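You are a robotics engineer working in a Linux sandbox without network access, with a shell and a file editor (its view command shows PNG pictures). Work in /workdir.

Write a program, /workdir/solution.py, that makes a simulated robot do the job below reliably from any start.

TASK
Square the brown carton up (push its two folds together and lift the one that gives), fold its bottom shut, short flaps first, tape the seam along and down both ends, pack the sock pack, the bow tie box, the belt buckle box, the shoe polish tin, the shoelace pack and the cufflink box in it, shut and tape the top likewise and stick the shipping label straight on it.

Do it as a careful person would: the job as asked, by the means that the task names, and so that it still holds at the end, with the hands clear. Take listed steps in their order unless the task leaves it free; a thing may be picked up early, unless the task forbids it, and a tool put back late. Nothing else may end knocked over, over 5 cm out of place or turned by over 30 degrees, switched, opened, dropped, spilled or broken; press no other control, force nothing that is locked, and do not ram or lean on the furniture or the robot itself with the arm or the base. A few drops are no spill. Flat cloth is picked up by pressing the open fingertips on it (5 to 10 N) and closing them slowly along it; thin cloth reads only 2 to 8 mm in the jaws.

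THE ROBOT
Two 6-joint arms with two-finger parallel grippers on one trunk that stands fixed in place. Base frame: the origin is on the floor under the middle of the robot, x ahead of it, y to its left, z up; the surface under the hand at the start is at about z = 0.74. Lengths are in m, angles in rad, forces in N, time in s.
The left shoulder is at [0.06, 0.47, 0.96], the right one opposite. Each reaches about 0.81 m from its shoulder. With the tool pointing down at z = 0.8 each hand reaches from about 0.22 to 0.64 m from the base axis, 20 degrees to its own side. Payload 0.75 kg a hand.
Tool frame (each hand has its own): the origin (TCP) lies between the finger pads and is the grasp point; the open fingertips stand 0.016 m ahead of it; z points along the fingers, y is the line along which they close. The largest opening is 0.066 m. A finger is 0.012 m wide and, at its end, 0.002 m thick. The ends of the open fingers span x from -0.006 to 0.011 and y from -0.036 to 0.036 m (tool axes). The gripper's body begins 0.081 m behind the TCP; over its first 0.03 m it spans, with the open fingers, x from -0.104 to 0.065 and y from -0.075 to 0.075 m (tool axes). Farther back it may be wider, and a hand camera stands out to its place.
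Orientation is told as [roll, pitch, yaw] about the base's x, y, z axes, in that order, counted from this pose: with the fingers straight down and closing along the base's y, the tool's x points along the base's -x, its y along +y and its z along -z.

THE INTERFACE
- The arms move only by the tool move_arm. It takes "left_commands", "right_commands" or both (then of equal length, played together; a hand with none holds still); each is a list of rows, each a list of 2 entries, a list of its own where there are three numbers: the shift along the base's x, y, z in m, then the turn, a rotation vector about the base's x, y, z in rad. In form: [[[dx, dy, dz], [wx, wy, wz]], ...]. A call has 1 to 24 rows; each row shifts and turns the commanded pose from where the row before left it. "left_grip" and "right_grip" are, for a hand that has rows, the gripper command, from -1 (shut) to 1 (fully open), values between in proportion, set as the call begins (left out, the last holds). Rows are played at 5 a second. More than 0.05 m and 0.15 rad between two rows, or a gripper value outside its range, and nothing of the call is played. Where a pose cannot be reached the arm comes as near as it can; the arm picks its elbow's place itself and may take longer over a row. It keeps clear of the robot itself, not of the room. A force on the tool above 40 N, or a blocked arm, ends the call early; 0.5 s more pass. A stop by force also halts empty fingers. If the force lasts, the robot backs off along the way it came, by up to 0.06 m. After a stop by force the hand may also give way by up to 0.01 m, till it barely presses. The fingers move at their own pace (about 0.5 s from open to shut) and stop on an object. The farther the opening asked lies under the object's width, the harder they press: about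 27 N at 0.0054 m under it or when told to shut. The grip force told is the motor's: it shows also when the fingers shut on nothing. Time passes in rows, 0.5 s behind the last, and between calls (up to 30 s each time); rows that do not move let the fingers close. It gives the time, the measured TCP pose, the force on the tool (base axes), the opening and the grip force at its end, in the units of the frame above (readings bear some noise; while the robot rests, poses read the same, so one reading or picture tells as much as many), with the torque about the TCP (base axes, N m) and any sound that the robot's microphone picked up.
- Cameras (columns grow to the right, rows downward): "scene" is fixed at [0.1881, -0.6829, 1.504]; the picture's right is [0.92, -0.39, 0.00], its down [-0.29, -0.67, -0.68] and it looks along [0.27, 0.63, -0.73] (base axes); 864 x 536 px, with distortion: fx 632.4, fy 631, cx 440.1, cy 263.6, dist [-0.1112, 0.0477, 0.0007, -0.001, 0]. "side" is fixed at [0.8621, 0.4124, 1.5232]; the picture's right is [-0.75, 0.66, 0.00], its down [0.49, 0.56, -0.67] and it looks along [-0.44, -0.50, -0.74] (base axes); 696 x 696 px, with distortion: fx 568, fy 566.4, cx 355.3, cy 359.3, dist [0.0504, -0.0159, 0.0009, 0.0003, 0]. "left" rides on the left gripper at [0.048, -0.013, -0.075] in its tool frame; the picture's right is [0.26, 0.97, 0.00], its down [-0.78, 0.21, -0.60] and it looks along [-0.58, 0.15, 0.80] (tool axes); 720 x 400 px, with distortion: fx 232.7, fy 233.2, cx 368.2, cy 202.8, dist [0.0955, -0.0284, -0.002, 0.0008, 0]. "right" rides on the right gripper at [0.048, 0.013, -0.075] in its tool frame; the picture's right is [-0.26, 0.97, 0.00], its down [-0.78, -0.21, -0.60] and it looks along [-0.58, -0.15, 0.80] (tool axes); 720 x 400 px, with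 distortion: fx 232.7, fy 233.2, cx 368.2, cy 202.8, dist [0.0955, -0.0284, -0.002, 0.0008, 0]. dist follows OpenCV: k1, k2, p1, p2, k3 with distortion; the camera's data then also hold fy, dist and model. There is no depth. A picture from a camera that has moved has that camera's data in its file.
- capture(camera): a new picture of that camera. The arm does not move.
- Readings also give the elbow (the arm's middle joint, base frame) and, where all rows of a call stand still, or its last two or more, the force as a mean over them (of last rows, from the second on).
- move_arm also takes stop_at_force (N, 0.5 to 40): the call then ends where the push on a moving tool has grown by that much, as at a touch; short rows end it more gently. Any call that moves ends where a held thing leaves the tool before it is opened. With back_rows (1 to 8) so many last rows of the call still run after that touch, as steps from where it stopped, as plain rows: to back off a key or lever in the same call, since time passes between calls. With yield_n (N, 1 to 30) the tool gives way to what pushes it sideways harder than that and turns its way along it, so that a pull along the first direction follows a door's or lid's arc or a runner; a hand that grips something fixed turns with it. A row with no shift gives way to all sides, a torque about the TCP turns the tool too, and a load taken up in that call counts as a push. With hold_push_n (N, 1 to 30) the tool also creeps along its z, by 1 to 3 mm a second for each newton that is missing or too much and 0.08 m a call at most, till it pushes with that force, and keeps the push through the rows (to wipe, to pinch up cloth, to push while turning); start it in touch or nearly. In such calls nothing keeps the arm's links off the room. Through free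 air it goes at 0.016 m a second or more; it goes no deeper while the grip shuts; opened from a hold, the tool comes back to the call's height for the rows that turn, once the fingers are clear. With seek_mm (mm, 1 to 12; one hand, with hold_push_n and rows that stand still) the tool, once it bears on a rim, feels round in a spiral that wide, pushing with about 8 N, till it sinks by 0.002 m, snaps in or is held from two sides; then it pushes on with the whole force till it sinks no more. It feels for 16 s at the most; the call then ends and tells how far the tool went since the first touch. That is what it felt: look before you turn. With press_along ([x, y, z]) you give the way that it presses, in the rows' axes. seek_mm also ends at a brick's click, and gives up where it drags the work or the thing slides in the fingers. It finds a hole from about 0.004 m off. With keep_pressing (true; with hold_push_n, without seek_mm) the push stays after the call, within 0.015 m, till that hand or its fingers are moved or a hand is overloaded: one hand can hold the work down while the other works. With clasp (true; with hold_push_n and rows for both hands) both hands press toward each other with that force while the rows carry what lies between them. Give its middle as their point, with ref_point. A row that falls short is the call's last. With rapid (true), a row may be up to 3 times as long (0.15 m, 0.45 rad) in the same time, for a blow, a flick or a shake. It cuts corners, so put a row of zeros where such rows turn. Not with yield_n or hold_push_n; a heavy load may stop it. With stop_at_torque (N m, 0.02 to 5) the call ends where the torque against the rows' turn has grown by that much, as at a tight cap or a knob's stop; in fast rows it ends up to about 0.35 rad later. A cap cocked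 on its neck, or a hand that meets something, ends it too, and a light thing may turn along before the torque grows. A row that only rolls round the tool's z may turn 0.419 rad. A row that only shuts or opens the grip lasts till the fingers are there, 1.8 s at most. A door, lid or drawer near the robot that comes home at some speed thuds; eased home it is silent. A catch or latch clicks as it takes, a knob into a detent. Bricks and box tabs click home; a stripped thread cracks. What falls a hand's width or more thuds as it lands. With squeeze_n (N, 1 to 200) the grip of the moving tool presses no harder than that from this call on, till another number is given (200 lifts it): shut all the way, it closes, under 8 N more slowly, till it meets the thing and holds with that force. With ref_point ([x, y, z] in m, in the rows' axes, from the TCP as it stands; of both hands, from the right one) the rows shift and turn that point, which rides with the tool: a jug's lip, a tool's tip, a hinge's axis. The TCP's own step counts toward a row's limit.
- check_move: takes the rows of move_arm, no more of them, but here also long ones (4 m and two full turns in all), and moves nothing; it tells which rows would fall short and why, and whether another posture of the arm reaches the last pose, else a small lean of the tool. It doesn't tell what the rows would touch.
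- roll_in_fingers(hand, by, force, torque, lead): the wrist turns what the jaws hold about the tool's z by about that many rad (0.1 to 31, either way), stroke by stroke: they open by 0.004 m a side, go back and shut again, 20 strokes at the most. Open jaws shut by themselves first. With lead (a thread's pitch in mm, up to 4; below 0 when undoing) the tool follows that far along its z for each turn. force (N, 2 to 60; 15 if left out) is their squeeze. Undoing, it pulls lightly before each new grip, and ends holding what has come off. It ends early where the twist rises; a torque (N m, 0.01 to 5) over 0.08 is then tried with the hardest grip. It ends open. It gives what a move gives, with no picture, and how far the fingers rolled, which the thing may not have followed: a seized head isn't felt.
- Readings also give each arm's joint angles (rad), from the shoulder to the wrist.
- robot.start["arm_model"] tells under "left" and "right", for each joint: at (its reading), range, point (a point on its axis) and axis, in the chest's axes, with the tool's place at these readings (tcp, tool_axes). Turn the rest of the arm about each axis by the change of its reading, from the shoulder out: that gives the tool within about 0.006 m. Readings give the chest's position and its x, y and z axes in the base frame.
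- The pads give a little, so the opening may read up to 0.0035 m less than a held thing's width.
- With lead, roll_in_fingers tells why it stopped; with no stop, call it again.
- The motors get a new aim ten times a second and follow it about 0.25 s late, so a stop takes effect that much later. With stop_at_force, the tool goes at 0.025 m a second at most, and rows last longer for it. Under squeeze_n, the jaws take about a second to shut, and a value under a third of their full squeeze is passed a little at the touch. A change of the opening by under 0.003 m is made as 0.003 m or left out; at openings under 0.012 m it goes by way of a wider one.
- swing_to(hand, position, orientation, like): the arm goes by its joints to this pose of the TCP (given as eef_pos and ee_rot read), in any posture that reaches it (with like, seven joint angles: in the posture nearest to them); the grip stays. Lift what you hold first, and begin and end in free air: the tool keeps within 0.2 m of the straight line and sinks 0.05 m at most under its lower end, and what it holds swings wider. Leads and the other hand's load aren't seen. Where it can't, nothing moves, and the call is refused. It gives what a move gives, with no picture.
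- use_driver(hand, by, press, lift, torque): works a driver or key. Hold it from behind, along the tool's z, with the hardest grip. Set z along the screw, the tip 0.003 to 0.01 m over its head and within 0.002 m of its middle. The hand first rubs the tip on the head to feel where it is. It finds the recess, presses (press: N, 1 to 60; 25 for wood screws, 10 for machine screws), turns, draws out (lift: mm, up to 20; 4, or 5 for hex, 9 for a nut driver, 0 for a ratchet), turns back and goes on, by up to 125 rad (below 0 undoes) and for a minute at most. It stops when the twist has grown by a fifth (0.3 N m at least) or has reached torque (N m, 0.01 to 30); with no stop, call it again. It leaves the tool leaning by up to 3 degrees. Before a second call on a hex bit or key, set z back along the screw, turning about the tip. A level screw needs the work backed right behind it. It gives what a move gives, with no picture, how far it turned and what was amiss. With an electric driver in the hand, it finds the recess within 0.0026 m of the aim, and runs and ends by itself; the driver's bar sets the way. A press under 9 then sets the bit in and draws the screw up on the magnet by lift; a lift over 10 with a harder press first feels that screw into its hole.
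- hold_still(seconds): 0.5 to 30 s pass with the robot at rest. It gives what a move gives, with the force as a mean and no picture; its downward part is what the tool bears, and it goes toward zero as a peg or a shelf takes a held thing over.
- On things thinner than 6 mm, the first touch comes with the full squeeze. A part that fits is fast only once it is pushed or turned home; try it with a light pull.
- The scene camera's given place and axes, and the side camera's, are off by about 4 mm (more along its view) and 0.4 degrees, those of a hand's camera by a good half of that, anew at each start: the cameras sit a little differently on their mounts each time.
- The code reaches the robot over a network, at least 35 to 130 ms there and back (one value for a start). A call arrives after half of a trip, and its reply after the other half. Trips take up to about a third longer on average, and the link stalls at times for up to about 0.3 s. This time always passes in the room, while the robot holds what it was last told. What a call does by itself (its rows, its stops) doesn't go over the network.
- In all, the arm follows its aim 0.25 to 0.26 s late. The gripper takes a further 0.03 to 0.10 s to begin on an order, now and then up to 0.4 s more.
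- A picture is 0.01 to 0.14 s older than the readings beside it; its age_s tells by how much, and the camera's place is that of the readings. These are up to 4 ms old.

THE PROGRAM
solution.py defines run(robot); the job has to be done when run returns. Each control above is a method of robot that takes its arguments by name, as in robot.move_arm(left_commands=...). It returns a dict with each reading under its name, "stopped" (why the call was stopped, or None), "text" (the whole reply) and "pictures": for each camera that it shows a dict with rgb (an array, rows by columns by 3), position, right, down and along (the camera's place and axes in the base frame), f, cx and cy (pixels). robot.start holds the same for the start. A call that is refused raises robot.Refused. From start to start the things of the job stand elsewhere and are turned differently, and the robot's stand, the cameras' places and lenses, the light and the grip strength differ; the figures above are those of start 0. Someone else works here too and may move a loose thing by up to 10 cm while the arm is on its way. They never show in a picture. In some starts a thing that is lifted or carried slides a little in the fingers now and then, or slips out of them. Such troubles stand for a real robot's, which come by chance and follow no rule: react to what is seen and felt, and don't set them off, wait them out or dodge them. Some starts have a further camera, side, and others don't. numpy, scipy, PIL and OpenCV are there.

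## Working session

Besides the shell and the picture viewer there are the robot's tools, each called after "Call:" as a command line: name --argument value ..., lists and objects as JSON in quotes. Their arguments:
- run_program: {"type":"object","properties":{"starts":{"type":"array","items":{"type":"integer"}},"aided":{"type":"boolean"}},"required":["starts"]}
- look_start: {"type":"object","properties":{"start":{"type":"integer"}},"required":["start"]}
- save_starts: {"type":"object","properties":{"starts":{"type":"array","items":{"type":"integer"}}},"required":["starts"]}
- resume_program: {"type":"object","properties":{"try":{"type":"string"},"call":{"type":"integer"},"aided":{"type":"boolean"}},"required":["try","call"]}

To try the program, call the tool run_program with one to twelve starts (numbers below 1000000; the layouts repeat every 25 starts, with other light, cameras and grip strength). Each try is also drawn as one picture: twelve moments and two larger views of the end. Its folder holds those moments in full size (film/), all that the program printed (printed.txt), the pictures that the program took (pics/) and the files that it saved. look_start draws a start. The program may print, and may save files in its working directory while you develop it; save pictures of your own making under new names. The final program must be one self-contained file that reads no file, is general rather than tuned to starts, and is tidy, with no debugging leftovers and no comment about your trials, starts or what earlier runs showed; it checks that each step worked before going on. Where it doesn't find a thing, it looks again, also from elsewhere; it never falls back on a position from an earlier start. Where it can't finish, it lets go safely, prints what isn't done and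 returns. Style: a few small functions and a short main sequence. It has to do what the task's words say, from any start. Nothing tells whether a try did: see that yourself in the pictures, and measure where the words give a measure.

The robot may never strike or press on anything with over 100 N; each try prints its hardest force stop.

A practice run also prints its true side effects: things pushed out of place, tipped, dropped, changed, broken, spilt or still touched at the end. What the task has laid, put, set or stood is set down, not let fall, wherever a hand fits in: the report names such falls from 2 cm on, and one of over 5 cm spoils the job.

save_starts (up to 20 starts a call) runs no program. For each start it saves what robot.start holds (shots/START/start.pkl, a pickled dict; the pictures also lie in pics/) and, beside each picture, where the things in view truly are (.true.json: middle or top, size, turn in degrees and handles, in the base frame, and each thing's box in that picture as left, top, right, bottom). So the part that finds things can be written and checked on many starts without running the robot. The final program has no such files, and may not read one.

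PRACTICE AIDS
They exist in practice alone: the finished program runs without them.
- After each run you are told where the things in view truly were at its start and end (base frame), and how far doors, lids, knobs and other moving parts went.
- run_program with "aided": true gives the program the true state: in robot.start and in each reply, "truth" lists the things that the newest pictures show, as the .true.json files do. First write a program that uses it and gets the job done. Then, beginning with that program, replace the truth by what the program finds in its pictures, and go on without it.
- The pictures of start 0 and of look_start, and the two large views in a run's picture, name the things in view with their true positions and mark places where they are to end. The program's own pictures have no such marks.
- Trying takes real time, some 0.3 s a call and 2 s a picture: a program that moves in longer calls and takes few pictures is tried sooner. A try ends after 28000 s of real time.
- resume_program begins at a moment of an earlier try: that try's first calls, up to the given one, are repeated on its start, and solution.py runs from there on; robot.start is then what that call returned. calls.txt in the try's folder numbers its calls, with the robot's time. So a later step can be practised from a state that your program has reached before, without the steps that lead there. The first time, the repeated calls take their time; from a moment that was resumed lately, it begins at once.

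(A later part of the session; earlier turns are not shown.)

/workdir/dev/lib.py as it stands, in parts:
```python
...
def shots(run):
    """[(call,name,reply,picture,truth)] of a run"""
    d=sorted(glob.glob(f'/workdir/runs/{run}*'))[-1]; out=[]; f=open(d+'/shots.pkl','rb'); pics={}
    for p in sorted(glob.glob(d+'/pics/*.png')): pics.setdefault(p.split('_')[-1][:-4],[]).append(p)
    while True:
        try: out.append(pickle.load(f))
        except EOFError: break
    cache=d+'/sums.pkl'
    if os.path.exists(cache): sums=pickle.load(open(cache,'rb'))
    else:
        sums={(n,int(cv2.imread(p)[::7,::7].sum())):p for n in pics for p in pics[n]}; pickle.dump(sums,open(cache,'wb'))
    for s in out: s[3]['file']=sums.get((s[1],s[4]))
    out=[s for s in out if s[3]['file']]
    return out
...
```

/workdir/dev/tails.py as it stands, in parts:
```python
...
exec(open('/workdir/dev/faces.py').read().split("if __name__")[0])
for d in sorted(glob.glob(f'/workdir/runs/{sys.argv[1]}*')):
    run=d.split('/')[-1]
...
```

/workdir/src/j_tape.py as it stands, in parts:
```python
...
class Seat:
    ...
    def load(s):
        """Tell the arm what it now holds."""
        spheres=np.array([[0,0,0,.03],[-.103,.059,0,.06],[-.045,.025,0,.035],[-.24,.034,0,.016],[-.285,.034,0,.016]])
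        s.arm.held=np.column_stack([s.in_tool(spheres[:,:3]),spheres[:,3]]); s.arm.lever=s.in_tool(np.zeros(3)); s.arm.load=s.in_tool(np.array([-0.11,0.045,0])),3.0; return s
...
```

Call:
run_program --starts '[59,57,52,54,63,51,53,55,56,62]' --aided true

```text
start 59: the program ran to its end; ended at 505 s after 240 calls; force stops 0; side effects: none; picture: runs/083_start59/film.png
truly, at the start (base frame, m): brown carton middle [0.574, -0.297, 0.742], turned -92.0 degrees; sock pack middle [0.342, -0.022, 0.759], turned -84.0 degrees; brown carton inside top [0.527, -0.295, 0.828], turned -92.0 degrees; bow tie box middle [0.387, -0.153, 0.753], turned -91.0 degrees; belt buckle box middle [0.445, 0.036, 0.752], turned -87.0 degrees; shoe polish tin middle [0.546, 0.01, 0.751], turned -94.0 degrees; shoelace pack middle [0.501, -0.094, 0.75], turned -156.0 degrees; cufflink box middle [0.31, 0.101, 0.755], turned 12.0 degrees; shipping label middle [0.64, -0.085, 0.815], turned -85.0 degrees; small sail middle [0.405, 0.131, 0.779], turned -90.0 degrees; small sail middle [0.405, 0.186, 0.779], turned -90.0 degrees; brown carton left bottom flap middle [0.483, -0.258, 0.749], turned to 0.0 degrees (shut 90.0, open 0.0); brown carton front bottom flap middle [0.477, -0.293, 0.742], turned to 0.0 degrees (shut 90.0, open 0.0); small sail middle [0.405, 0.241, 0.779], turned -90.0 degrees; sail stand middle [0.405, 0.185, 0.77], turned -90.0 degrees; brown carton left wall middle [0.575, -0.262, 0.749], turned to 2.0 degrees (shut 90.0, open 0.0)
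truly, at the end (base frame, m): brown carton middle [0.574, -0.297, 0.742], turned -92.0 degrees; sock pack middle [0.626, 0.228, 0.759], turned -22.0 degrees; brown carton inside top [0.527, -0.295, 0.828], turned -92.0 degrees; bow tie box middle [0.387, -0.153, 0.753], turned -91.0 degrees; belt buckle box middle [0.422, 0.32, 0.752], turned -73.0 degrees; shoe polish tin middle [0.546, 0.006, 0.751], turned -96.0 degrees; shoelace pack middle [0.501, -0.094, 0.75], turned -156.0 degrees; cufflink box middle [0.31, 0.101, 0.755], turned 12.0 degrees; shipping label middle [0.64, -0.085, 0.815], turned -85.0 degrees; large sail middle [0.405, 0.781, 0.784], turned -90.0 degrees; ship cabin middle [0.37, 0.665, 0.759], turned -82.0 degrees; sail stand middle [0.405, 0.835, 0.775], turned -90.0 degrees; lifeboat middle [0.355, 0.515, 0.748], turned -100.0 degrees
truly, parts that move: brown carton left bottom flap turns from 90 (shut) to 0 (open) degrees: 0 at the start, 0 to 0 on the way, 0 at the end; brown carton front bottom flap turns from 90 (shut) to 0 (open) degrees: 0 at the start, 0 to 0 on the way, 0 at the end; brown carton left wall turns from 90 (shut) to 0 (open) degrees: 2 at the start, 2 to 2 on the way, 2 at the end; brown carton back bottom flap turns from 90 (shut) to 0 (open) degrees: 0 at the start, 0 to 0 on the way, 0 at the end; brown carton right bottom flap turns from 90 (shut) to 0 (open) degrees: -0 at the start, -0 to -0 on the way, -0 at the end; brown carton back wall turns from 90 (shut) to 0 (open) degrees: 178 at the start, 178 to 178 on the way, 178 at the end; brown carton right wall turns from 90 (shut) to 0 (open) degrees: 2 at the start, 2 to 2 on the way, 2 at the end; brown carton right top flap turns from 90 (shut) to 0 (open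) degrees: -0 at the start, -0 to -0 on the way, -0 at the end
FAILED 1 square the carton Unreachable('the left arm has no fit posture')

start 57: the program ran to its end; ended at 1599 s after 752 calls; force stops 0; side effects: none; picture: runs/083_start57/film.png
truly, at the start (base frame, m): brown carton middle [0.43, -0.135, 0.742], turned -90.0 degrees; sock pack middle [0.305, 0.07, 0.759], turned -87.0 degrees; brown carton inside top [0.383, -0.135, 0.828], turned -90.0 degrees; bow tie box middle [0.39, 0.07, 0.753], turned -92.0 degrees; belt buckle box middle [0.39, 0.177, 0.752], turned -87.0 degrees; shoe polish tin middle [0.493, 0.037, 0.751], turned -67.0 degrees; shoelace pack middle [0.596, -0.021, 0.75], turned -93.0 degrees; cufflink box middle [0.31, 0.2, 0.755], turned 180.0 degrees; shipping label middle [0.59, 0.125, 0.815], turned -90.0 degrees; brown carton left bottom flap middle [0.338, -0.1, 0.749], turned to 0.0 degrees (shut 90.0, open 0.0); brown carton front bottom flap middle [0.334, -0.135, 0.742], turned to 0.0 degrees (shut 90.0, open 0.0); brown carton left wall middle [0.43, -0.1, 0.749], turned to 2.0 degrees (shut 90.0, open 0.0); small sail middle [0.355, 0.281, 0.779], turned -90.0 degrees; brown carton back bottom flap middle [0.334, -0.305, 0.752], turned to 0.0 degrees (shut 90.0, open 0.0); brown carton back wall middle [0.43, -0.305, 0.752], turned to 178.0 degrees (shut 90.0, open 0.0); brown carton right bottom flap middle [0.338, -0.34, 0.745], turned to -0.0 degrees (shut 90.0, open 0.0)
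truly, at the end (base frame, m): brown carton middle [0.432, -0.008, 0.795], turned -35.0 degrees; sock pack middle [0.409, -0.044, 0.766], turned 143.0 degrees; brown carton inside top [0.383, -0.08, 0.748], turned -35.0 degrees; bow tie box middle [0.366, -0.104, 0.76], turned -38.0 degrees; belt buckle box middle [0.39, 0.177, 0.752], turned -87.0 degrees; shoe polish tin middle [0.603, 0.262, 0.751], turned -58.0 degrees; shoelace pack middle [0.596, -0.021, 0.75], turned -93.0 degrees; cufflink box middle [0.31, 0.2, 0.755], turned 180.0 degrees; shipping label middle [0.59, 0.125, 0.815], turned -90.0 degrees; ship cabin middle [0.32, 0.815, 0.759], turned -82.0 degrees; lifeboat middle [0.305, 0.665, 0.748], turned -100.0 degrees; large sail middle [0.355, 0.931, 0.784], turned -90.0 degrees; model cannon middle [0.306, 0.532, 0.751], turned -115.0 degrees; sail stand middle [0.355, 0.985, 0.775], turned -90.0 degrees
truly, parts that move: brown carton left bottom flap turns from 90 (shut) to 0 (open) degrees: 0 at the start, 0 to 161.3 on the way, 90 at the end; brown carton front bottom flap turns from 90 (shut) to 0 (open) degrees: 0 at the start, -37.4 to 90.5 on the way, 90.3 at the end; brown carton left wall turns from 90 (shut) to 0 (open) degrees: 2 at the start, 2 to 135 on the way, 88.9 at the end; brown carton back bottom flap turns from 90 (shut) to 0 (open) degrees: 0 at the start, -42.6 to 90.4 on the way, 90 at the end; brown carton back wall turns from 90 (shut) to 0 (open) degrees: 178 at the start, 45 to 178 on the way, 91.1 at the end; brown carton right bottom flap turns from 90 (shut) to 0 (open) degrees: -0 at the start, -0 to 157.6 on the way, 90 at the end; brown carton right wall turns from 90 (shut) to 0 (open) degrees: 2 at the start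, 2 to 93.1 on the way, 88.9 at the end; brown carton back top flap turns from 90 (shut) to 0 (open) degrees: 0 at the start, -38.4 to 0.6 on the way, -16.9 at the end
FAILED 9 pack the goods Trouble('there is no room to grasp the shoelace pack')

start 52: the program ran to its end; ended at 721 s after 332 calls; force stops 0; side effects: none; picture: runs/083_start52/film.png
truly, at the start (base frame, m): brown carton middle [0.355, -0.232, 0.742], turned -87.0 degrees; sock pack middle [0.302, -0.048, 0.759], turned -93.0 degrees; brown carton inside top [0.308, -0.234, 0.828], turned -87.0 degrees; bow tie box middle [0.393, -0.05, 0.753], turned 162.0 degrees; belt buckle box middle [0.618, -0.181, 0.752], turned -121.0 degrees; shoe polish tin middle [0.403, 0.05, 0.751], turned -110.0 degrees; shoelace pack middle [0.497, 0.006, 0.75], turned 146.0 degrees; cufflink box middle [0.287, 0.057, 0.755], turned -97.0 degrees; shipping label middle [0.593, 0.047, 0.815], turned -97.0 degrees; small sail middle [0.355, 0.181, 0.779], turned -90.0 degrees; small sail middle [0.355, 0.236, 0.779], turned -90.0 degrees; topmast middle [0.49, 0.155, 0.783], turned -70.0 degrees; brown carton back wall middle [0.365, -0.401, 0.752], turned to 178.0 degrees (shut 90.0, open 0.0); sail stand middle [0.355, 0.235, 0.77], turned -90.0 degrees; brown carton back top flap middle [0.461, -0.396, 0.752], turned to 0.0 degrees (shut 90.0, open 0.0); brown carton right wall middle [0.367, -0.436, 0.745], turned to 2.0 degrees (shut 90.0, open 0.0)
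truly, at the end (base frame, m): brown carton middle [0.359, -0.242, 0.742], turned -86.0 degrees; sock pack middle [0.594, 0.278, 0.759], turned -20.0 degrees; brown carton inside top [0.312, -0.245, 0.828], turned -86.0 degrees; bow tie box middle [0.607, 0.182, 0.753], turned 152.0 degrees; belt buckle box middle [0.524, 0.085, 0.752], turned 1.0 degrees; shoe polish tin middle [0.27, 0.203, 0.751], turned 10.0 degrees; shoelace pack middle [0.616, 0.372, 0.75], turned -166.0 degrees; cufflink box middle [0.26, 0.105, 0.755], turned 159.0 degrees; shipping label middle [0.593, 0.047, 0.815], turned -97.0 degrees; sail stand middle [0.355, 0.885, 0.775], turned -90.0 degrees; blue tape gun middle [0.454, -0.601, 0.769], turned 1.0 degrees
truly, parts that move: brown carton back wall turns from 90 (shut) to 0 (open) degrees: 178 at the start, 45 to 178 on the way, 87.2 at the end; brown carton back top flap turns from 90 (shut) to 0 (open) degrees: 0 at the start, 0 to 0 on the way, 0 at the end; brown carton right wall turns from 90 (shut) to 0 (open) degrees: 2 at the start, 2 to 135.1 on the way, 92.8 at the end; brown carton right top flap turns from 90 (shut) to 0 (open) degrees: -0 at the start, -0 to -0 on the way, 0 at the end; brown carton back bottom flap turns from 90 (shut) to 0 (open) degrees: 0 at the start, 0 to 0 on the way, 0 at the end; brown carton right bottom flap turns from 90 (shut) to 0 (open) degrees: -0 at the start, -0 to -0 on the way, 0 at the end; brown carton front bottom flap turns from 90 (shut) to 0 (open) degrees: 0 at the start, 0 to 0.1 on the way, 0.1 at the end; brown carton left wall turns from 90 (shut) to 0 (open) degrees: 2 at the start, 2 to 135.1 on the way, 92.8 at the end
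FAILED 2 stand it bottom up Unreachable('the lying carton is out of reach')

start 54: the program ran to its end; ended at 2177 s after 1098 calls; force stops 0; side effects: none; picture: runs/083_start54/film.png
truly, at the start (base frame, m): brown carton middle [0.497, -0.168, 0.742], turned -108.0 degrees; sock pack middle [0.299, -0.048, 0.759], turned -53.0 degrees; brown carton inside top [0.452, -0.153, 0.828], turned -108.0 degrees; bow tie box middle [0.384, 0.064, 0.753], turned -101.0 degrees; belt buckle box middle [0.379, 0.183, 0.752], turned 97.0 degrees; shoe polish tin middle [0.48, 0.191, 0.751], turned -98.0 degrees; shoelace pack middle [0.517, 0.055, 0.75], turned -98.0 degrees; cufflink box middle [0.286, 0.1, 0.755], turned -173.0 degrees; shipping label middle [0.635, 0.119, 0.815], turned -75.0 degrees; small sail middle [0.355, 0.281, 0.779], turned -90.0 degrees; small sail middle [0.355, 0.336, 0.779], turned -90.0 degrees; topmast middle [0.49, 0.255, 0.783], turned -70.0 degrees; brown carton front bottom flap middle [0.405, -0.138, 0.742], turned to 0.0 degrees (shut 90.0, open 0.0); brown carton left bottom flap middle [0.42, -0.106, 0.749], turned to 0.0 degrees (shut 90.0, open 0.0); sail stand middle [0.355, 0.335, 0.77], turned -90.0 degrees; small sail middle [0.355, 0.391, 0.779], turned -90.0 degrees
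truly, at the end (base frame, m): brown carton middle [0.437, -0.002, 0.795], turned -35.0 degrees; sock pack middle [0.408, -0.043, 0.766], turned -35.0 degrees; brown carton inside top [0.387, -0.073, 0.748], turned -35.0 degrees; bow tie box middle [0.362, -0.101, 0.76], turned -35.0 degrees; belt buckle box middle [0.409, -0.044, 0.797], turned -44.0 degrees; shoe polish tin middle [0.411, -0.045, 0.82], turned 134.0 degrees; shoelace pack middle [0.369, -0.103, 0.783], turned -35.0 degrees; cufflink box middle [0.366, -0.099, 0.808], turned -117.0 degrees; shipping label middle [0.414, -0.037, 0.85], turned -125.0 degrees; ship cabin middle [0.32, 0.815, 0.759], turned -82.0 degrees; lifeboat middle [0.305, 0.665, 0.748], turned -100.0 degrees; large sail middle [0.355, 0.931, 0.784], turned -90.0 degrees; model cannon middle [0.306, 0.532, 0.751], turned -115.0 degrees; sail stand middle [0.355, 0.985, 0.775], turned -90.0 degrees; ship hull middle [0.5, 0.645, 0.791], turned -90.0 degrees
truly, parts that move: brown carton front bottom flap turns from 90 (shut) to 0 (open) degrees: 0 at the start, -38.6 to 90.8 on the way, 90 at the end; brown carton left bottom flap turns from 90 (shut) to 0 (open) degrees: 0 at the start, 0 to 164.3 on the way, 89.7 at the end; brown carton back bottom flap turns from 90 (shut) to 0 (open) degrees: 0 at the start, -43.1 to 90.8 on the way, 90 at the end; brown carton left wall turns from 90 (shut) to 0 (open) degrees: 2 at the start, 2 to 135 on the way, 89.9 at the end; brown carton right bottom flap turns from 90 (shut) to 0 (open) degrees: -0 at the start, -0 to 160.5 on the way, 89.7 at the end; brown carton back wall turns from 90 (shut) to 0 (open) degrees: 178 at the start, 45 to 178 on the way, 90.1 at the end; brown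 carton right wall turns from 90 (shut) to 0 (open) degrees: 2 at the start, 2 to 135 on the way, 89.9 at the end; brown carton back top flap turns from 90 (shut) to 0 (open) degrees: 0 at the start, -38.1 to 90.6 on the way, 90 at the end
done 12

start 63: the program ran to its end; ended at 3559 s after 1784 calls; force stops 2, the hardest at 40 N; side effects: cufflink box was let fall 4 cm into its place; picture: runs/083_start63/film.png
truly, at the start (base frame, m): brown carton middle [0.428, -0.172, 0.742], turned -110.0 degrees; sock pack middle [0.282, 0.067, 0.759], turned -23.0 degrees; brown carton inside top [0.384, -0.156, 0.828], turned -110.0 degrees; bow tie box middle [0.387, 0.084, 0.753], turned -91.0 degrees; belt buckle box middle [0.398, 0.194, 0.752], turned 168.0 degrees; shoe polish tin middle [0.498, 0.154, 0.751], turned -150.0 degrees; shoelace pack middle [0.515, 0.02, 0.75], turned 21.0 degrees; cufflink box middle [0.315, 0.19, 0.755], turned -69.0 degrees; shipping label middle [0.618, 0.166, 0.815], turned -108.0 degrees; small sail middle [0.355, 0.281, 0.779], turned -90.0 degrees; topmast middle [0.49, 0.255, 0.783], turned -70.0 degrees; small sail middle [0.355, 0.336, 0.779], turned -90.0 degrees; topmast middle [0.49, 0.315, 0.783], turned -80.0 degrees; sail stand middle [0.355, 0.335, 0.77], turned -90.0 degrees; small sail middle [0.355, 0.391, 0.779], turned -90.0 degrees; brown carton back wall middle [0.37, -0.332, 0.752], turned to 178.0 degrees (shut 90.0, open 0.0)
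truly, at the end (base frame, m): brown carton middle [0.432, 0.0, 0.795], turned -36.0 degrees; sock pack middle [0.417, -0.023, 0.766], turned 143.0 degrees; brown carton inside top [0.381, -0.071, 0.748], turned -36.0 degrees; bow tie box middle [0.386, -0.064, 0.76], turned -36.0 degrees; belt buckle box middle [0.427, -0.055, 0.797], turned -36.0 degrees; shoe polish tin middle [0.372, -0.053, 0.8], turned 91.0 degrees; shoelace pack middle [0.337, -0.083, 0.757], turned -47.0 degrees; cufflink box middle [0.378, -0.127, 0.762], turned -136.0 degrees; shipping label middle [0.618, 0.166, 0.815], turned -108.0 degrees; ship cabin middle [0.32, 0.815, 0.759], turned -82.0 degrees; lifeboat middle [0.305, 0.665, 0.748], turned -100.0 degrees; large sail middle [0.355, 0.931, 0.784], turned -90.0 degrees; model cannon middle [0.306, 0.532, 0.751], turned -115.0 degrees; sail stand middle [0.355, 0.985, 0.775], turned -90.0 degrees; ship hull middle [0.5, 0.645, 0.791], turned -90.0 degrees
truly, parts that move: brown carton back wall turns from 90 (shut) to 0 (open) degrees: 178 at the start, 45 to 178 on the way, 90.7 at the end; brown carton back bottom flap turns from 90 (shut) to 0 (open) degrees: 0 at the start, -42.8 to 90.6 on the way, 89.6 at the end; brown carton left wall turns from 90 (shut) to 0 (open) degrees: 2 at the start, 2 to 135 on the way, 89.3 at the end; brown carton front bottom flap turns from 90 (shut) to 0 (open) degrees: 0 at the start, -37.5 to 90.6 on the way, 89.6 at the end; brown carton left bottom flap turns from 90 (shut) to 0 (open) degrees: 0 at the start, 0 to 159.8 on the way, 89.7 at the end; brown carton back top flap turns from 90 (shut) to 0 (open) degrees: 0 at the start, -39.4 to 3.4 on the way, -16.8 at the end; brown carton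 right top flap turns from 90 (shut) to 0 (open) degrees: -0 at the start, -14.5 to 8.5 on the way, -1.3 at the end; brown carton front top flap turns from 90 (shut) to 0 (open) degrees: 0 at the start, -42.9 to 2.7 on the way, -16.4 at the end
FAILED 10 fold the top shut Trouble('the flaps would not fold shut')

start 51: the program ran to its end; ended at 1966 s after 1001 calls; force stops 0; side effects: none; picture: runs/083_start51/film.png
truly, at the start (base frame, m): brown carton middle [0.468, -0.1, 0.742], turned -65.0 degrees; sock pack middle [0.352, 0.13, 0.759], turned -177.0 degrees; brown carton inside top [0.425, -0.12, 0.828], turned -65.0 degrees; bow tie box middle [0.463, 0.122, 0.753], turned -141.0 degrees; belt buckle box middle [0.427, 0.224, 0.752], turned 52.0 degrees; shoe polish tin middle [0.511, 0.233, 0.751], turned -92.0 degrees; shoelace pack middle [0.561, 0.13, 0.75], turned -71.0 degrees; cufflink box middle [0.312, 0.27, 0.755], turned -97.0 degrees; shipping label middle [0.649, 0.141, 0.815], turned -82.0 degrees; small sail middle [0.405, 0.331, 0.779], turned -90.0 degrees; brown carton left bottom flap middle [0.369, -0.108, 0.749], turned to 0.0 degrees (shut 90.0, open 0.0); brown carton front bottom flap middle [0.381, -0.141, 0.742], turned to 0.0 degrees (shut 90.0, open 0.0); small sail middle [0.405, 0.386, 0.779], turned -90.0 degrees; brown carton left wall middle [0.453, -0.069, 0.749], turned to 2.0 degrees (shut 90.0, open 0.0); sail stand middle [0.405, 0.385, 0.77], turned -90.0 degrees; brown carton back bottom flap middle [0.453, -0.295, 0.752], turned to 0.0 degrees (shut 90.0, open 0.0)
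truly, at the end (base frame, m): brown carton middle [0.429, -0.002, 0.795], turned -34.0 degrees; sock pack middle [0.4, -0.04, 0.766], turned -34.0 degrees; brown carton inside top [0.38, -0.074, 0.748], turned -34.0 degrees; bow tie box middle [0.355, -0.098, 0.759], turned -34.0 degrees; belt buckle box middle [0.399, -0.04, 0.797], turned -35.0 degrees; shoe polish tin middle [0.396, -0.038, 0.82], turned 165.0 degrees; shoelace pack middle [0.361, -0.101, 0.781], turned -37.0 degrees; cufflink box middle [0.362, -0.101, 0.806], turned 145.0 degrees; shipping label middle [0.406, -0.037, 0.85], turned -123.0 degrees; lifeboat middle [0.355, 0.715, 0.748], turned -100.0 degrees; ship cabin middle [0.37, 0.865, 0.759], turned -82.0 degrees; model cannon middle [0.356, 0.582, 0.751], turned -115.0 degrees; large sail middle [0.405, 0.981, 0.784], turned -90.0 degrees
truly, parts that move: brown carton left bottom flap turns from 90 (shut) to 0 (open) degrees: 0 at the start, 0 to 159.3 on the way, 89.7 at the end; brown carton front bottom flap turns from 90 (shut) to 0 (open) degrees: 0 at the start, -38.1 to 90.6 on the way, 90 at the end; brown carton left wall turns from 90 (shut) to 0 (open) degrees: 2 at the start, 2 to 93.6 on the way, 90.6 at the end; brown carton back bottom flap turns from 90 (shut) to 0 (open) degrees: 0 at the start, -42.2 to 90.5 on the way, 90 at the end; brown carton right bottom flap turns from 90 (shut) to 0 (open) degrees: -0 at the start, -0 to 162.7 on the way, 89.8 at the end; brown carton back wall turns from 90 (shut) to 0 (open) degrees: 178 at the start, 45 to 178 on the way, 89.4 at the end; brown carton right wall turns from 90 (shut) to 0 (open) degrees: 2 at the start, 2 to 135 on the way, 90.6 at the end; brown carton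 back top flap turns from 90 (shut) to 0 (open) degrees: 0 at the start, -38 to 90.7 on the way, 90.2 at the end
done 12

start 53: the program ran to its end; ended at 2866 s after 1410 calls; force stops 0; side effects: none; picture: runs/083_start53/film.png
truly, at the start (base frame, m): brown carton middle [0.468, -0.166, 0.742], turned -75.0 degrees; sock pack middle [0.296, 0.029, 0.759], turned -93.0 degrees; brown carton inside top [0.422, -0.179, 0.828], turned -75.0 degrees; bow tie box middle [0.373, 0.067, 0.753], turned -99.0 degrees; belt buckle box middle [0.377, 0.178, 0.752], turned -94.0 degrees; shoe polish tin middle [0.49, 0.178, 0.751], turned -99.0 degrees; shoelace pack middle [0.503, 0.055, 0.75], turned -41.0 degrees; cufflink box middle [0.297, 0.187, 0.755], turned -91.0 degrees; shipping label middle [0.628, 0.096, 0.815], turned -80.0 degrees; brown carton left bottom flap middle [0.369, -0.157, 0.749], turned to 0.0 degrees (shut 90.0, open 0.0); brown carton front bottom flap middle [0.375, -0.191, 0.742], turned to 0.0 degrees (shut 90.0, open 0.0); small sail middle [0.355, 0.282, 0.779], turned -90.0 degrees; brown carton left wall middle [0.458, -0.132, 0.749], turned to 2.0 degrees (shut 90.0, open 0.0); brown carton back bottom flap middle [0.419, -0.355, 0.752], turned to 0.0 degrees (shut 90.0, open 0.0); topmast middle [0.49, 0.255, 0.783], turned -70.0 degrees; small sail middle [0.355, 0.337, 0.779], turned -90.0 degrees
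truly, at the end (base frame, m): brown carton middle [0.425, 0.009, 0.795], turned -34.0 degrees; sock pack middle [0.393, -0.028, 0.765], turned -34.0 degrees; brown carton inside top [0.376, -0.063, 0.748], turned -34.0 degrees; bow tie box middle [0.355, -0.092, 0.76], turned -45.0 degrees; belt buckle box middle [0.402, -0.033, 0.795], turned -30.0 degrees; shoe polish tin middle [0.401, -0.028, 0.818], turned 146.0 degrees; shoelace pack middle [0.356, -0.093, 0.783], turned -32.0 degrees; cufflink box middle [0.351, -0.073, 0.808], turned 140.0 degrees; shipping label middle [0.628, 0.096, 0.815], turned -80.0 degrees; ship cabin middle [0.32, 0.815, 0.759], turned -82.0 degrees; lifeboat middle [0.305, 0.665, 0.748], turned -100.0 degrees; large sail middle [0.355, 0.932, 0.784], turned -90.0 degrees; model cannon middle [0.306, 0.532, 0.751], turned -115.0 degrees; sail stand middle [0.355, 0.985, 0.775], turned -90.0 degrees; ship hull middle [0.5, 0.646, 0.791], turned -90.0 degrees
truly, parts that move: brown carton left bottom flap turns from 90 (shut) to 0 (open) degrees: 0 at the start, 0 to 158.2 on the way, 89.7 at the end; brown carton front bottom flap turns from 90 (shut) to 0 (open) degrees: 0 at the start, -38.2 to 90.5 on the way, 90 at the end; brown carton left wall turns from 90 (shut) to 0 (open) degrees: 2 at the start, 2 to 135 on the way, 89.7 at the end; brown carton back bottom flap turns from 90 (shut) to 0 (open) degrees: 0 at the start, -43 to 90.5 on the way, 90 at the end; brown carton back wall turns from 90 (shut) to 0 (open) degrees: 178 at the start, 45 to 178 on the way, 90.3 at the end; brown carton right bottom flap turns from 90 (shut) to 0 (open) degrees: -0 at the start, -0 to 159 on the way, 89.7 at the end; brown carton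 right wall turns from 90 (shut) to 0 (open) degrees: 2 at the start, 2 to 135 on the way, 89.7 at the end; brown carton back top flap turns from 90 (shut) to 0 (open) degrees: 0 at the start, -38.8 to 1.1 on the way, -19.9 at the end
FAILED 10 fold the top shut Trouble('the flaps would not fold shut')

start 55: the program ran to its end; ended at 2351 s after 1215 calls; force stops 0; side effects: none; picture: runs/083_start55/film.png
truly, at the start (base frame, m): brown carton middle [0.422, -0.145, 0.742], turned -72.0 degrees; sock pack middle [0.306, 0.055, 0.759], turned 84.0 degrees; brown carton inside top [0.377, -0.16, 0.828], turned -72.0 degrees; bow tie box middle [0.394, 0.072, 0.753], turned -105.0 degrees; belt buckle box middle [0.588, 0.01, 0.752], turned -174.0 degrees; shoe polish tin middle [0.523, 0.125, 0.751], turned -113.0 degrees; shoelace pack middle [0.486, 0.044, 0.75], turned -160.0 degrees; cufflink box middle [0.348, 0.176, 0.755], turned 146.0 degrees; shipping label middle [0.62, 0.139, 0.815], turned -93.0 degrees; brown carton back bottom flap middle [0.382, -0.337, 0.752], turned to 0.0 degrees (shut 90.0, open 0.0); small sail middle [0.355, 0.281, 0.779], turned -90.0 degrees; brown carton back wall middle [0.474, -0.307, 0.752], turned to 178.0 degrees (shut 90.0, open 0.0); brown carton front bottom flap middle [0.33, -0.175, 0.742], turned to 0.0 degrees (shut 90.0, open 0.0); brown carton left bottom flap middle [0.323, -0.14, 0.749], turned to 0.0 degrees (shut 90.0, open 0.0); brown carton right bottom flap middle [0.397, -0.369, 0.745], turned to -0.0 degrees (shut 90.0, open 0.0); brown carton left wall middle [0.411, -0.112, 0.749], turned to 2.0 degrees (shut 90.0, open 0.0)
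truly, at the end (base frame, m): brown carton middle [0.442, 0.005, 0.795], turned -35.0 degrees; sock pack middle [0.413, -0.039, 0.766], turned 145.0 degrees; brown carton inside top [0.392, -0.067, 0.748], turned -35.0 degrees; bow tie box middle [0.372, -0.093, 0.76], turned -40.0 degrees; belt buckle box middle [0.417, -0.039, 0.797], turned 143.0 degrees; shoe polish tin middle [0.414, -0.038, 0.82], turned -145.0 degrees; shoelace pack middle [0.372, -0.095, 0.783], turned 146.0 degrees; cufflink box middle [0.375, -0.1, 0.808], turned -46.0 degrees; shipping label middle [0.421, -0.034, 0.85], turned -125.0 degrees; ship cabin middle [0.32, 0.815, 0.759], turned -82.0 degrees; lifeboat middle [0.305, 0.665, 0.748], turned -100.0 degrees; large sail middle [0.355, 0.931, 0.784], turned -90.0 degrees; model cannon middle [0.306, 0.532, 0.751], turned -115.0 degrees; sail stand middle [0.355, 0.985, 0.775], turned -90.0 degrees; ship hull middle [0.5, 0.645, 0.791], turned -90.0 degrees
truly, parts that move: brown carton back bottom flap turns from 90 (shut) to 0 (open) degrees: 0 at the start, -41 to 90.6 on the way, 90 at the end; brown carton back wall turns from 90 (shut) to 0 (open) degrees: 178 at the start, 45 to 178 on the way, 90.7 at the end; brown carton front bottom flap turns from 90 (shut) to 0 (open) degrees: 0 at the start, -38.3 to 90.6 on the way, 90 at the end; brown carton left bottom flap turns from 90 (shut) to 0 (open) degrees: 0 at the start, 0 to 160 on the way, 89.7 at the end; brown carton right bottom flap turns from 90 (shut) to 0 (open) degrees: -0 at the start, -0 to 161.8 on the way, 89.8 at the end; brown carton left wall turns from 90 (shut) to 0 (open) degrees: 2 at the start, 2 to 135 on the way, 89.3 at the end; brown carton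 right wall turns from 90 (shut) to 0 (open) degrees: 2 at the start, 2 to 135 on the way, 89.3 at the end; brown carton back top flap turns from 90 (shut) to 0 (open) degrees: 0 at the start, -40.7 to 90.6 on the way, 90.1 at the end
done 12

start 56: the program ran to its end; ended at 3487 s after 1729 calls; force stops 2, the hardest at 47 N; side effects: prize socks was dropped, not set down; prize bow tie was dropped, not set down; sock pack was let fall 7 cm into its place; bow tie box was let fall 8 cm into its place; belt buckle box was let fall 2 cm into its place; shoe polish tin was let fall 4 cm into its place; picture: runs/083_start56/film.png
truly, at the start (base frame, m): brown carton middle [0.386, -0.121, 0.742], turned -79.0 degrees; sock pack middle [0.336, 0.082, 0.759], turned 123.0 degrees; brown carton inside top [0.34, -0.13, 0.828], turned -79.0 degrees; bow tie box middle [0.462, 0.098, 0.753], turned -94.0 degrees; belt buckle box middle [0.444, 0.243, 0.752], turned -89.0 degrees; shoe polish tin middle [0.564, 0.219, 0.751], turned -71.0 degrees; shoelace pack middle [0.567, 0.129, 0.75], turned 35.0 degrees; cufflink box middle [0.336, 0.225, 0.755], turned -75.0 degrees; shipping label middle [0.681, 0.146, 0.815], turned -80.0 degrees; brown carton back wall middle [0.418, -0.288, 0.752], turned to 178.0 degrees (shut 90.0, open 0.0); brown carton left wall middle [0.379, -0.087, 0.749], turned to 2.0 degrees (shut 90.0, open 0.0); brown carton front bottom flap middle [0.291, -0.14, 0.742], turned to 0.0 degrees (shut 90.0, open 0.0); brown carton back bottom flap middle [0.324, -0.306, 0.752], turned to 0.0 degrees (shut 90.0, open 0.0); brown carton left bottom flap middle [0.288, -0.104, 0.749], turned to 0.0 degrees (shut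 90.0, open 0.0); brown carton right wall middle [0.425, -0.323, 0.745], turned to 2.0 degrees (shut 90.0, open 0.0); brown carton front top flap middle [0.48, -0.103, 0.742], turned to 0.0 degrees (shut 90.0, open 0.0)
truly, at the end (base frame, m): brown carton middle [0.442, 0.009, 0.795], turned -35.0 degrees; sock pack middle [0.362, 0.032, 0.792], turned 144.0 degrees; brown carton inside top [0.391, -0.062, 0.748], turned -35.0 degrees; bow tie box middle [0.379, 0.02, 0.76], turned -37.0 degrees; belt buckle box middle [0.426, -0.034, 0.769], turned 143.0 degrees; shoe polish tin middle [0.467, -0.053, 0.769], turned -135.0 degrees; shoelace pack middle [0.314, -0.031, 0.757], turned -52.0 degrees; cufflink box middle [0.412, -0.102, 0.762], turned -116.0 degrees; shipping label middle [0.681, 0.146, 0.815], turned -80.0 degrees; large sail middle [0.405, 0.981, 0.784], turned -90.0 degrees
truly, parts that move: brown carton back wall turns from 90 (shut) to 0 (open) degrees: 178 at the start, 45 to 178 on the way, 89.2 at the end; brown carton left wall turns from 90 (shut) to 0 (open) degrees: 2 at the start, 2 to 135 on the way, 90.7 at the end; brown carton front bottom flap turns from 90 (shut) to 0 (open) degrees: 0 at the start, -39.1 to 90.5 on the way, 89.9 at the end; brown carton back bottom flap turns from 90 (shut) to 0 (open) degrees: 0 at the start, -42.4 to 90.4 on the way, 89.9 at the end; brown carton left bottom flap turns from 90 (shut) to 0 (open) degrees: 0 at the start, 0 to 153.5 on the way, 89.7 at the end; brown carton right wall turns from 90 (shut) to 0 (open) degrees: 2 at the start, 2 to 135 on the way, 90.8 at the end; brown carton front top flap turns from 90 (shut) to 0 (open) degrees: 0 at the start, -42.7 to 8.5 on the way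, -20 at the end; brown carton back top flap turns from 90 (shut) to 0 (open) degrees: 0 at the start, -38.9 to 4 on the way, -18.2 at the end
FAILED 10 fold the top shut Trouble('the flaps would not fold shut')

start 62: the program ran to its end; ended at 607 s after 274 calls; force stops 0; side effects: none; picture: runs/083_start62/film.png
truly, at the start (base frame, m): brown carton middle [0.343, -0.169, 0.742], turned -70.0 degrees; sock pack middle [0.326, 0.051, 0.759], turned -101.0 degrees; brown carton inside top [0.299, -0.185, 0.828], turned -70.0 degrees; bow tie box middle [0.431, 0.07, 0.753], turned -81.0 degrees; belt buckle box middle [0.387, 0.165, 0.752], turned -81.0 degrees; shoe polish tin middle [0.519, 0.019, 0.751], turned 130.0 degrees; shoelace pack middle [0.274, 0.237, 0.75], turned 91.0 degrees; cufflink box middle [0.299, 0.144, 0.755], turned 173.0 degrees; shipping label middle [0.609, 0.134, 0.815], turned -91.0 degrees; brown carton back top flap middle [0.492, -0.296, 0.752], turned to 0.0 degrees (shut 90.0, open 0.0); brown carton back wall middle [0.401, -0.329, 0.752], turned to 178.0 degrees (shut 90.0, open 0.0); brown carton front top flap middle [0.434, -0.136, 0.742], turned to 0.0 degrees (shut 90.0, open 0.0); brown carton left top flap middle [0.418, -0.105, 0.749], turned to 0.0 degrees (shut 90.0, open 0.0); brown carton left wall middle [0.331, -0.136, 0.749], turned to 2.0 degrees (shut 90.0, open 0.0); brown carton back bottom flap middle [0.31, -0.362, 0.752], turned to 0.0 degrees (shut 90.0, open 0.0); brown carton front bottom flap middle [0.253, -0.202, 0.742], turned to 0.0 degrees (shut 90.0, open 0.0)
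truly, at the end (base frame, m): brown carton middle [0.385, -0.184, 0.742], turned -74.0 degrees; sock pack middle [0.612, 0.26, 0.759], turned -21.0 degrees; bow tie box middle [0.493, 0.113, 0.753], turned -39.0 degrees; belt buckle box middle [0.387, 0.165, 0.752], turned -81.0 degrees; shoe polish tin middle [0.629, 0.355, 0.751], turned 168.0 degrees; shoelace pack middle [0.274, 0.237, 0.75], turned 91.0 degrees; cufflink box middle [0.299, 0.144, 0.755], turned 173.0 degrees; shipping label middle [0.609, 0.134, 0.815], turned -91.0 degrees; large sail middle [0.355, 0.931, 0.784], turned -90.0 degrees; model cannon middle [0.306, 0.532, 0.751], turned -115.0 degrees; sail stand middle [0.355, 0.985, 0.775], turned -90.0 degrees; ship hull middle [0.5, 0.645, 0.791], turned -90.0 degrees
truly, parts that move: brown carton back top flap turns from 90 (shut) to 0 (open) degrees: 0 at the start, 0 to 0 on the way, 0 at the end; brown carton back wall turns from 90 (shut) to 0 (open) degrees: 178 at the start, 45 to 178 on the way, 86.4 at the end; brown carton front top flap turns from 90 (shut) to 0 (open) degrees: 0 at the start, 0 to 0.1 on the way, 0.1 at the end; brown carton left top flap turns from 90 (shut) to 0 (open) degrees: 0 at the start, 0 to 0 on the way, 0 at the end; brown carton left wall turns from 90 (shut) to 0 (open) degrees: 2 at the start, 2 to 135 on the way, 93.6 at the end; brown carton back bottom flap turns from 90 (shut) to 0 (open) degrees: 0 at the start, 0 to 0 on the way, 0 at the end; brown carton front bottom flap turns from 90 (shut) to 0 (open) degrees: 0 at the start, 0 to 0.1 on the way, 0.1 at the end; brown carton left bottom flap turns from 90 (shut) to 0 (open) degrees: 0 at the start, 0 to 0 on the way, 0 at the end
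FAILED 2 stand it bottom up Unreachable('the lying carton is out of reach')
```

```bash
cd /workdir; sort -n /tmp/mem.txt | tail -1; ./sm 083 2>&1 | cut -c1-700; python3 dev/tails.py 083
```

```text
1640
== runs/083_start51 G=33.2
 [0@0] [1@72] PU [2@140] [3@167] [4@202] [5@281] seat0.09 snap g3 g0 [6@407] [7@447] [8@474] [9@509] SL FR lost:shoe 626 lost:shoe 635 lost:shoe 644 lost:shoe 653 [10@691] [11@770] seat0.18 snap snap snap g0 [12@893] ref skew0.53
== runs/083_start52 G=23.7
 [0@0] [1@71] PU PU PU PU PU SL FR PU PU [2@296] 
  T296 'the lying carton is out of reach' stand_up>swing_up
  
  T313 'the lying carton is out of reach' stand_up>swing_up
  
  T332 'the lying carton is out of reach' stand_up>swing_up
 
== runs/083_start53 G=23.9
 [0@0] [1@71] PU PU PU [2@181] [3@208] [4@244] [5@324] seat0.07 snap g1 g1 g1 g0 [6@455] [7@494] [8@524] [9@558] [10@689] fold!716 fold!792 fold!868 
  T917 'the flaps would not fold shut' shut_flaps
  fold!960 fold!1037 fold!1114 
  T1161 'the flaps would not fold shut' shut_flaps
  fold!1204 fold!1279 fold!1354 
  T1409 'the flaps would not fold shut' shut_flaps
 
== runs/083_start54 G=33.3
 [0@0] [1@71] PU PU PU SL SL [2@267] [3@293] [4@329] [5@409] seat0.34 oor473 snap g3 g0 [6@540] [7@579] [8@608] [9@641] SL FR [10@785] [11@864] seat0.27 snap snap snap g3 g0 [12@992] skew1.11
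== runs/083_start55 G=27.1
 [0@0] [1@70] PU slip99 PU PU SL FR ref PU SL [2@247] [3@274] [4@310] [5@390] seat0.04 snap g4 g1 g1 g1 g1 seat0.02 snap g4 g1 g1 g0 [6@663] [7@703] [8@731] [9@769] slip865 [10@909] [11@987] seat0.10 snap g3 g0 [12@1109] skew0.58
== runs/083_start56 G=30.2
 [0@0] [1@71] PU PU SL SL SL gives!254 SL SL [2@358] [3@386] [4@423] [5@503] seat0.12 snap snap g3 g1 g1 g1 g1 seat0.00 snap snap g3 g1 g1 g1 g1 seat0.23 snap g3 g0 [6@906] [7@945] [8@972] [9@1008] [10@1140] fold!1168 
  T1192 'the carton does not look as it should' shut_flaps>look_at_box
  fold!1243 fold!1323 fold!1400 
  T1448 'the flaps would not fold shut' shut_flaps
  fold!1492 fold!1597 fold!1677 
  T1728 'the flaps would not fold shut' shut_flaps
 
== runs/083_start57 G=26.1
 [0@0] [1@71] PU PU PU [2@182] [3@209] [4@243] [5@323] seat0.26 snap snap g4 g4 g4 g3 g3 seat0.27 snap g3 g0 [6@577] [7@617] [8@643] [9@678] 
  T718 'there is no room to grasp the shoelace pack' pack>stow>make_way
  
  T735 'there is no room to grasp the shoelace pack' pack>stow>make_way
  
  T752 'there is no room to grasp the shoelace pack' pack>stow>make_way
 
== runs/083_start59 G=0.2
 [0@0] [1@71] PU SL FR PU 
  T158 'the left arm has no fit posture' genexpr>>put_aside>move_to>set_down>travel>posture
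  
  T193 'the left arm has no fit posture' genexpr>>put_aside>move_to>set_down>travel>posture
  
  T231 'the left arm has no fit posture' genexpr>>put_aside>move_to>set_down>travel>posture
 
== runs/083_start62 G=16.5
 [0@0] [1@72] PU PU PU SL gives!181 [2@242] 
  T242 'the lying carton is out of reach' stand_up>swing_up
  
  T257 'the lying carton is out of reach' stand_up>swing_up
  
  T274 'the lying carton is out of reach' stand_up>swing_up
 
== runs/083_start63 G=24.8
 [0@0] [1@72] PU PU PU SL SL [2@228] [3@255] [4@291] [5@371] seat0.26 roll_up!421 snap g17 g14 g14 g14 g14 seat0.26 snap g3 g0 [6@596] [7@636] [8@662] [9@697] lost:shoel740 [10@838] fold!896 F40973 fold!975 F401053 fold!1055 
  T1105 'the flaps would not fold shut' shut_flaps
  fold!1179 fold!1289 fold!1395 
  T1445 'the flaps would not fold shut' shut_flaps
  fold!1519 fold!1626 fold!1733 
  T1783 'the flaps would not fold shut' shut_flaps
 
083_start51 63 66
083_start53 59 66
083_start54 60 60
083_start55 61 69 61 70
083_start56 61 65 60 64 ? 60
083_start57 ? 65 64 62
083_start63 59 20 59 61
```

```bash
cd /workdir && cat rows | head -12 | cut -c1-200; ./rows 083_start53 709 718; ./rows 083_start56 1162 1169; grep -E "^## (6[89][0-9]|7[0-3][0-9]) box" runs/083_start53/log.txt | cut -c1-200;  grep -E "^## (11[2-9][0-9]) box" runs/083_start56/log.txt | cut -c1-200; grep -E "^## (8[0-9][0-9]|9[0-9][0-9]) box" runs/083_start63/log.txt | cut -c1-200
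```

```text
#!/bin/bash
# rows RUN A B [q]: log rows
cd /workdir; awk -v a=$2 -v b=$3 '{n=($1=="##"||$1=="!!"||$1=="#t")?$2:$1; if(n+0>0)c=n+0} c>=a&&c<=b' $(ls -d runs/$1*|tail -1)/log.txt | { [ -z "$4" ] && sed 's/ q \[[^]]*\]//' || cat; } | tr -s ' '
709 m l at [.322 -.047 .872] err [3 -1 1] push [.6 -.3 -4.] w .066 F [-4.6, 7.6, 5.4]
709 m r at [.453 -.108 .872] err [-2 3 0] push [-.6 .3 -4.] w .0 F [-1.1, -9.2, 3.5]
710 m l at [.322 -.046 .864] err [3 1 1] push [-.1 0. -4.] w .066 F [-4.5, 6.6, 4.0]
710 m r at [.453 -.107 .863] err [-3 3 0] push [.1 -0. -4.] w .0 F [-1.7, -6.6, 3.2]
711 m l at [.321 -.044 .854] err [3 2 -1] push [-.7 .3 -3.9] w .066 F [-1.8, 7.8, 3.6]
711 m r at [.453 -.107 .855] err [-4 4 -1] push [.7 -.3 -3.9] w .0 F [.9, 3.1, 6.5]
712 m l at [.32 -.043 .852] err [5 2 4] push [-1.3 .6 -3.7] w .066 F [-1.8, 7.5, 5.0]
712 m r at [.456 -.11 .848] err [-3 1 0] push [1.3 -.6 -3.7] w .0 F [-1.1, 3.7, 5.9]
713 m l at [.321 -.043 .851] err [8 0 9] push [-1.8 .8 -3.4] w .066 F [1.2, 5.5, 1.2]
713 m r at [.461 -.114 .841] err [-1 -1 -1] push [1.8 -.8 -3.4] w .0 F [-.6, 3.0, 5.5]
714 m l at [.321 -.043 .851] err [12 -1 14] push [-2.4 1.1 -3.] w .066 F [4.2, 3.6, 16.9]
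714 m r at [.468 -.116 .836] err [2 -2 0] push [2.4 -1.1 -3.] w .0 F [-14.8, -8.8, 2.0]
716 m l at [.309 -.045 .951] err [-4 -1 -2] w .066 F [.5, -1.5, -4.1]
716 m r at [.46 -.117 .955] err [0 -2 2] w .0 F [-.6, -.1, -5.2]
## 716 fold False 0s
717 m l at [.369 .098 1.002] err [-11 -43 -24] w .066 F [8.2, -8.2, .5]
718 m l at [.376 .141 1.024] err [-4 0 -2] w .066 F [8.7, -5.9, .9]
1162 m l at [.296 .013 .844] err [14 0 3] push [-1.5 1.4 -3.4] w .0657 F [11.1, -1.3, 3.7]
1162 m r at [.416 -.098 .856] err [12 0 14] push [1.5 -1.4 -3.4] w .0 F [1.6, -13.6, 16.5]
1163 m l at [.296 .02 .836] err [16 4 0] push [-1.9 1.7 -3.] w .065 F [12.3, .4, 1.4]
1163 m r at [.42 -.102 .846] err [13 -2 10] push [1.9 -1.7 -3.] w .0 F [2.1, -14.1, 16.2]
1164 m l at [.295 .022 .831] err [18 3 0] push [-2.3 2.1 -2.6] w .065 F [16.6, -1.0, -.8]
1164 m r at [.424 -.101 .846] err [14 2 15] push [2.3 -2.1 -2.6] w .0 F [.1, -14.2, 21.2]
1165 m l at [.295 .024 .828] err [21 2 2] push [-2.6 2.3 -2.] w .065 F [17.2, -2.7, -2.4]
1165 m r at [.428 -.1 .846] err [14 5 21] push [2.6 -2.3 -2.] w .0 F [-2.1, -15.8, 25.9]
1166 m l at [.294 .026 .824] err [25 0 3] push [-2.8 2.5 -1.4] w .0653 F [2.5, -6.6, -4.1]
1166 m r at [.43 -.101 .846] err [12 9 25] push [2.8 -2.5 -1.4] w .0 F [-5.5, -17.9, 31.3]
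1168 m l at [.285 .011 .939] err [-2 1 1] w .066 F [-.7, -.3, -6.4]
1168 m r at [.406 -.096 .935] err [8 -2 -4] w .0 F [1.7, -1.0, -5.5]
## 1168 fold False 0s
1169 m l at [.341 .179 1.029] err [-2 2 3] w .066 F [7.4, -5.2, 1.2]
## 689 box 145588 U 0.72 2s [ 0.388 -0.077] 65.5 c90 [-14   3 -50   3] ERR [ 4 -6  1] 0.5 | ([0.42, 0.007, 0.795], -25.0, 90) wall 90 bot 90 90 90 90 top -50 1 -16 0
## 730 box 139212 U 0.74 2s [ 0.388 -0.077] 65.4 c89 [-15  76 -54  77] ERR [ 8 -6  1] 0.4 | ([0.418, 0.008, 0.795], -25.0, 90) wall 90 bot . 90 90 90 top -50 61 -16 77
## 1140 box 186871 U 0.81 2s [ 0.343 -0.042] 47.7 c89 [-14  12 -21   1] ERR [-2 -5  1] -0.3 | ([0.405, 0.026, 0.795], -42.0, 90) wall 91 bot 90 90 90 90 top -20 44 -16 0
## 1181 box 0 U 0.13 2s [ 0.343 -0.042] 47.7 c89 [-14  93 -21  93] ERR [ 44 -98   1] -18.3 | ([0.359, 0.119, 0.795], -24.0, 90) wall 91 bot 90 90 90 90 top -20 59 -13 -0
## 1192 box 0 U 0.26 4s [ 0.343 -0.042] 47.7 c89 [-14  93 -21  93] ERR [ 44 -98   1] -18.3 | ([0.359, 0.119, 0.795], -24.0, 90) wall 91 bot 90 90 90 90 top -20 59 -13 -0
## 838 box 148037 U 0.84 2s [ 0.384 -0.075] 56.7 c90 [-16  13 -16   1] ERR [ 2 -1  1] -0.3 | ([0.43, -0.001, 0.795], -33.0, 90) wall 90 bot 90 90 90 . top -18 39 -16 0
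## 881 box 161386 U 0.65 2s [ 0.336 -0.045] 54.2 c90 [-17  93 -16  93] ERR [1 0 1] -0.8 | ([0.385, 0.026, 0.795], -35.0, 90) wall 90 bot . 90 90 90 top -18 39 -16 1
## 909 box 137237 U 0.78 2s [ 0.332 -0.041] 52.4 c90 [-3 93 -3 37] ERR [1 0 1] 0.4 | ([0.384, 0.028, 0.795], -38.0, 90) wall 90 bot 90 . 90 . top -5 39 -4 1
## 945 box 142659 U 0.88 2s [ 0.386 -0.07 ] 54.1 c90 [-15  93 -13   2] ERR [ 1 -1  1] 0.1 | ([0.435, 0.002, 0.795], -36.0, 90) wall 90 bot 90 . 90 . top -15 39 -16 1
## 991 box 162220 U 0.67 2s [ 0.335 -0.033] 53.0 c90 [-16  93 -13  59] ERR [1 0 1] -1.0 | ([0.386, 0.037, 0.795], -36.0, 90) wall 90 bot 90 90 90 90 top -15 39 -16 2
```

```bash
cd /workdir && cat > dev/tr.py <<'E'
"""tr.py RUN A B: true carton state at the captures, where it changes"""
import pickle,sys,glob
f=open(sorted(glob.glob(f'/workdir/runs/{sys.argv[1]}*'))[-1]+'/shots.pkl','rb'); S={}; 
while 1:
    try: s=pickle.load(f)
    except EOFError: break
    ch=[]
    for t in s[5]:
        n=t['name']
        if n=='brown carton': v=(*[round(x*1000) for x in t['centre'][:2]],t['yaw'],t['tilt'])
        elif n.startswith('brown carton') and 'now' in t: v=(round(t['now']),)
        elif len(sys.argv)>4 and 'centre' in t and any(w in n for w in sys.argv[4:]): v=(*[round(x*1000) for x in t['centre']],t['yaw'])
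        else: continue
        if n not in S or max(abs(a-b) for a,b in zip(v,S[n]))>3: S[n]=v; ch.append(n.replace('brown carton ','').replace(' flap','')+str(v).replace(',)',')').replace(' ',''))
    if ch and int(sys.argv[2])<=s[0]<=int(sys.argv[3]): print(s[0],*ch)
E
for a in "53 524 690" "56 972 1141" "63 662 839"; do set -- $a; echo == $1; python3 dev/tr.py 083_start$1 $2 $3; grep -E "^## [0-9]+ (take|set_down)" runs/083_start$1/log.txt | awk -v a=$2 -v b=$3 '$2>=a&&$2<=b{printf "%s:%s ",$2,substr($3,1,1)}'; echo; done
```

```text
== 53
546 brown carton(425,4,-35.0,90) back top(-16) front top(-21)
601 left bottom(90)
660 brown carton(415,-5,-24.0,90) front top(-50)
677 brown carton(420,7,-25.0,90)
571:t 578:s 589:t 596:s 609:t 616:s 629:t 636:s 649:t 656:s 668:t 675:s 
== 56
996 brown carton(436,5,-35.0,90) back top(-16) front top(-20)
1032 brown carton(441,-93,-42.0,90)
1054 brown carton(459,-83,-47.0,90)
1074 brown carton(446,-28,-31.0,90)
1093 brown carton(423,12,-37.0,90) left top(44)
1110 brown carton(413,13,-44.0,90)
1128 brown carton(405,26,-42.0,90)
1020:t 1027:s 1041:t 1049:s 1063:t 1070:s 1082:t 1089:s 1099:t 1106:s 1119:t 1126:s 
== 63
685 brown carton(437,0,-36.0,90) back top(-17) front top(-18)
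720 left bottom(90)
739 brown carton(462,35,-36.0,41)
742 brown carton(446,15,-28.0,90)
751 brown carton(453,-17,-30.0,90) front top(-13)
771 brown carton(426,-5,-30.0,90)
792 brown carton(430,-1,-33.0,90) left top(39) front top(-18)
708:t 715:s 728:t 736:s 759:t 766:s 780:t 788:s 799:t 807:s 817:t 824:s 
```

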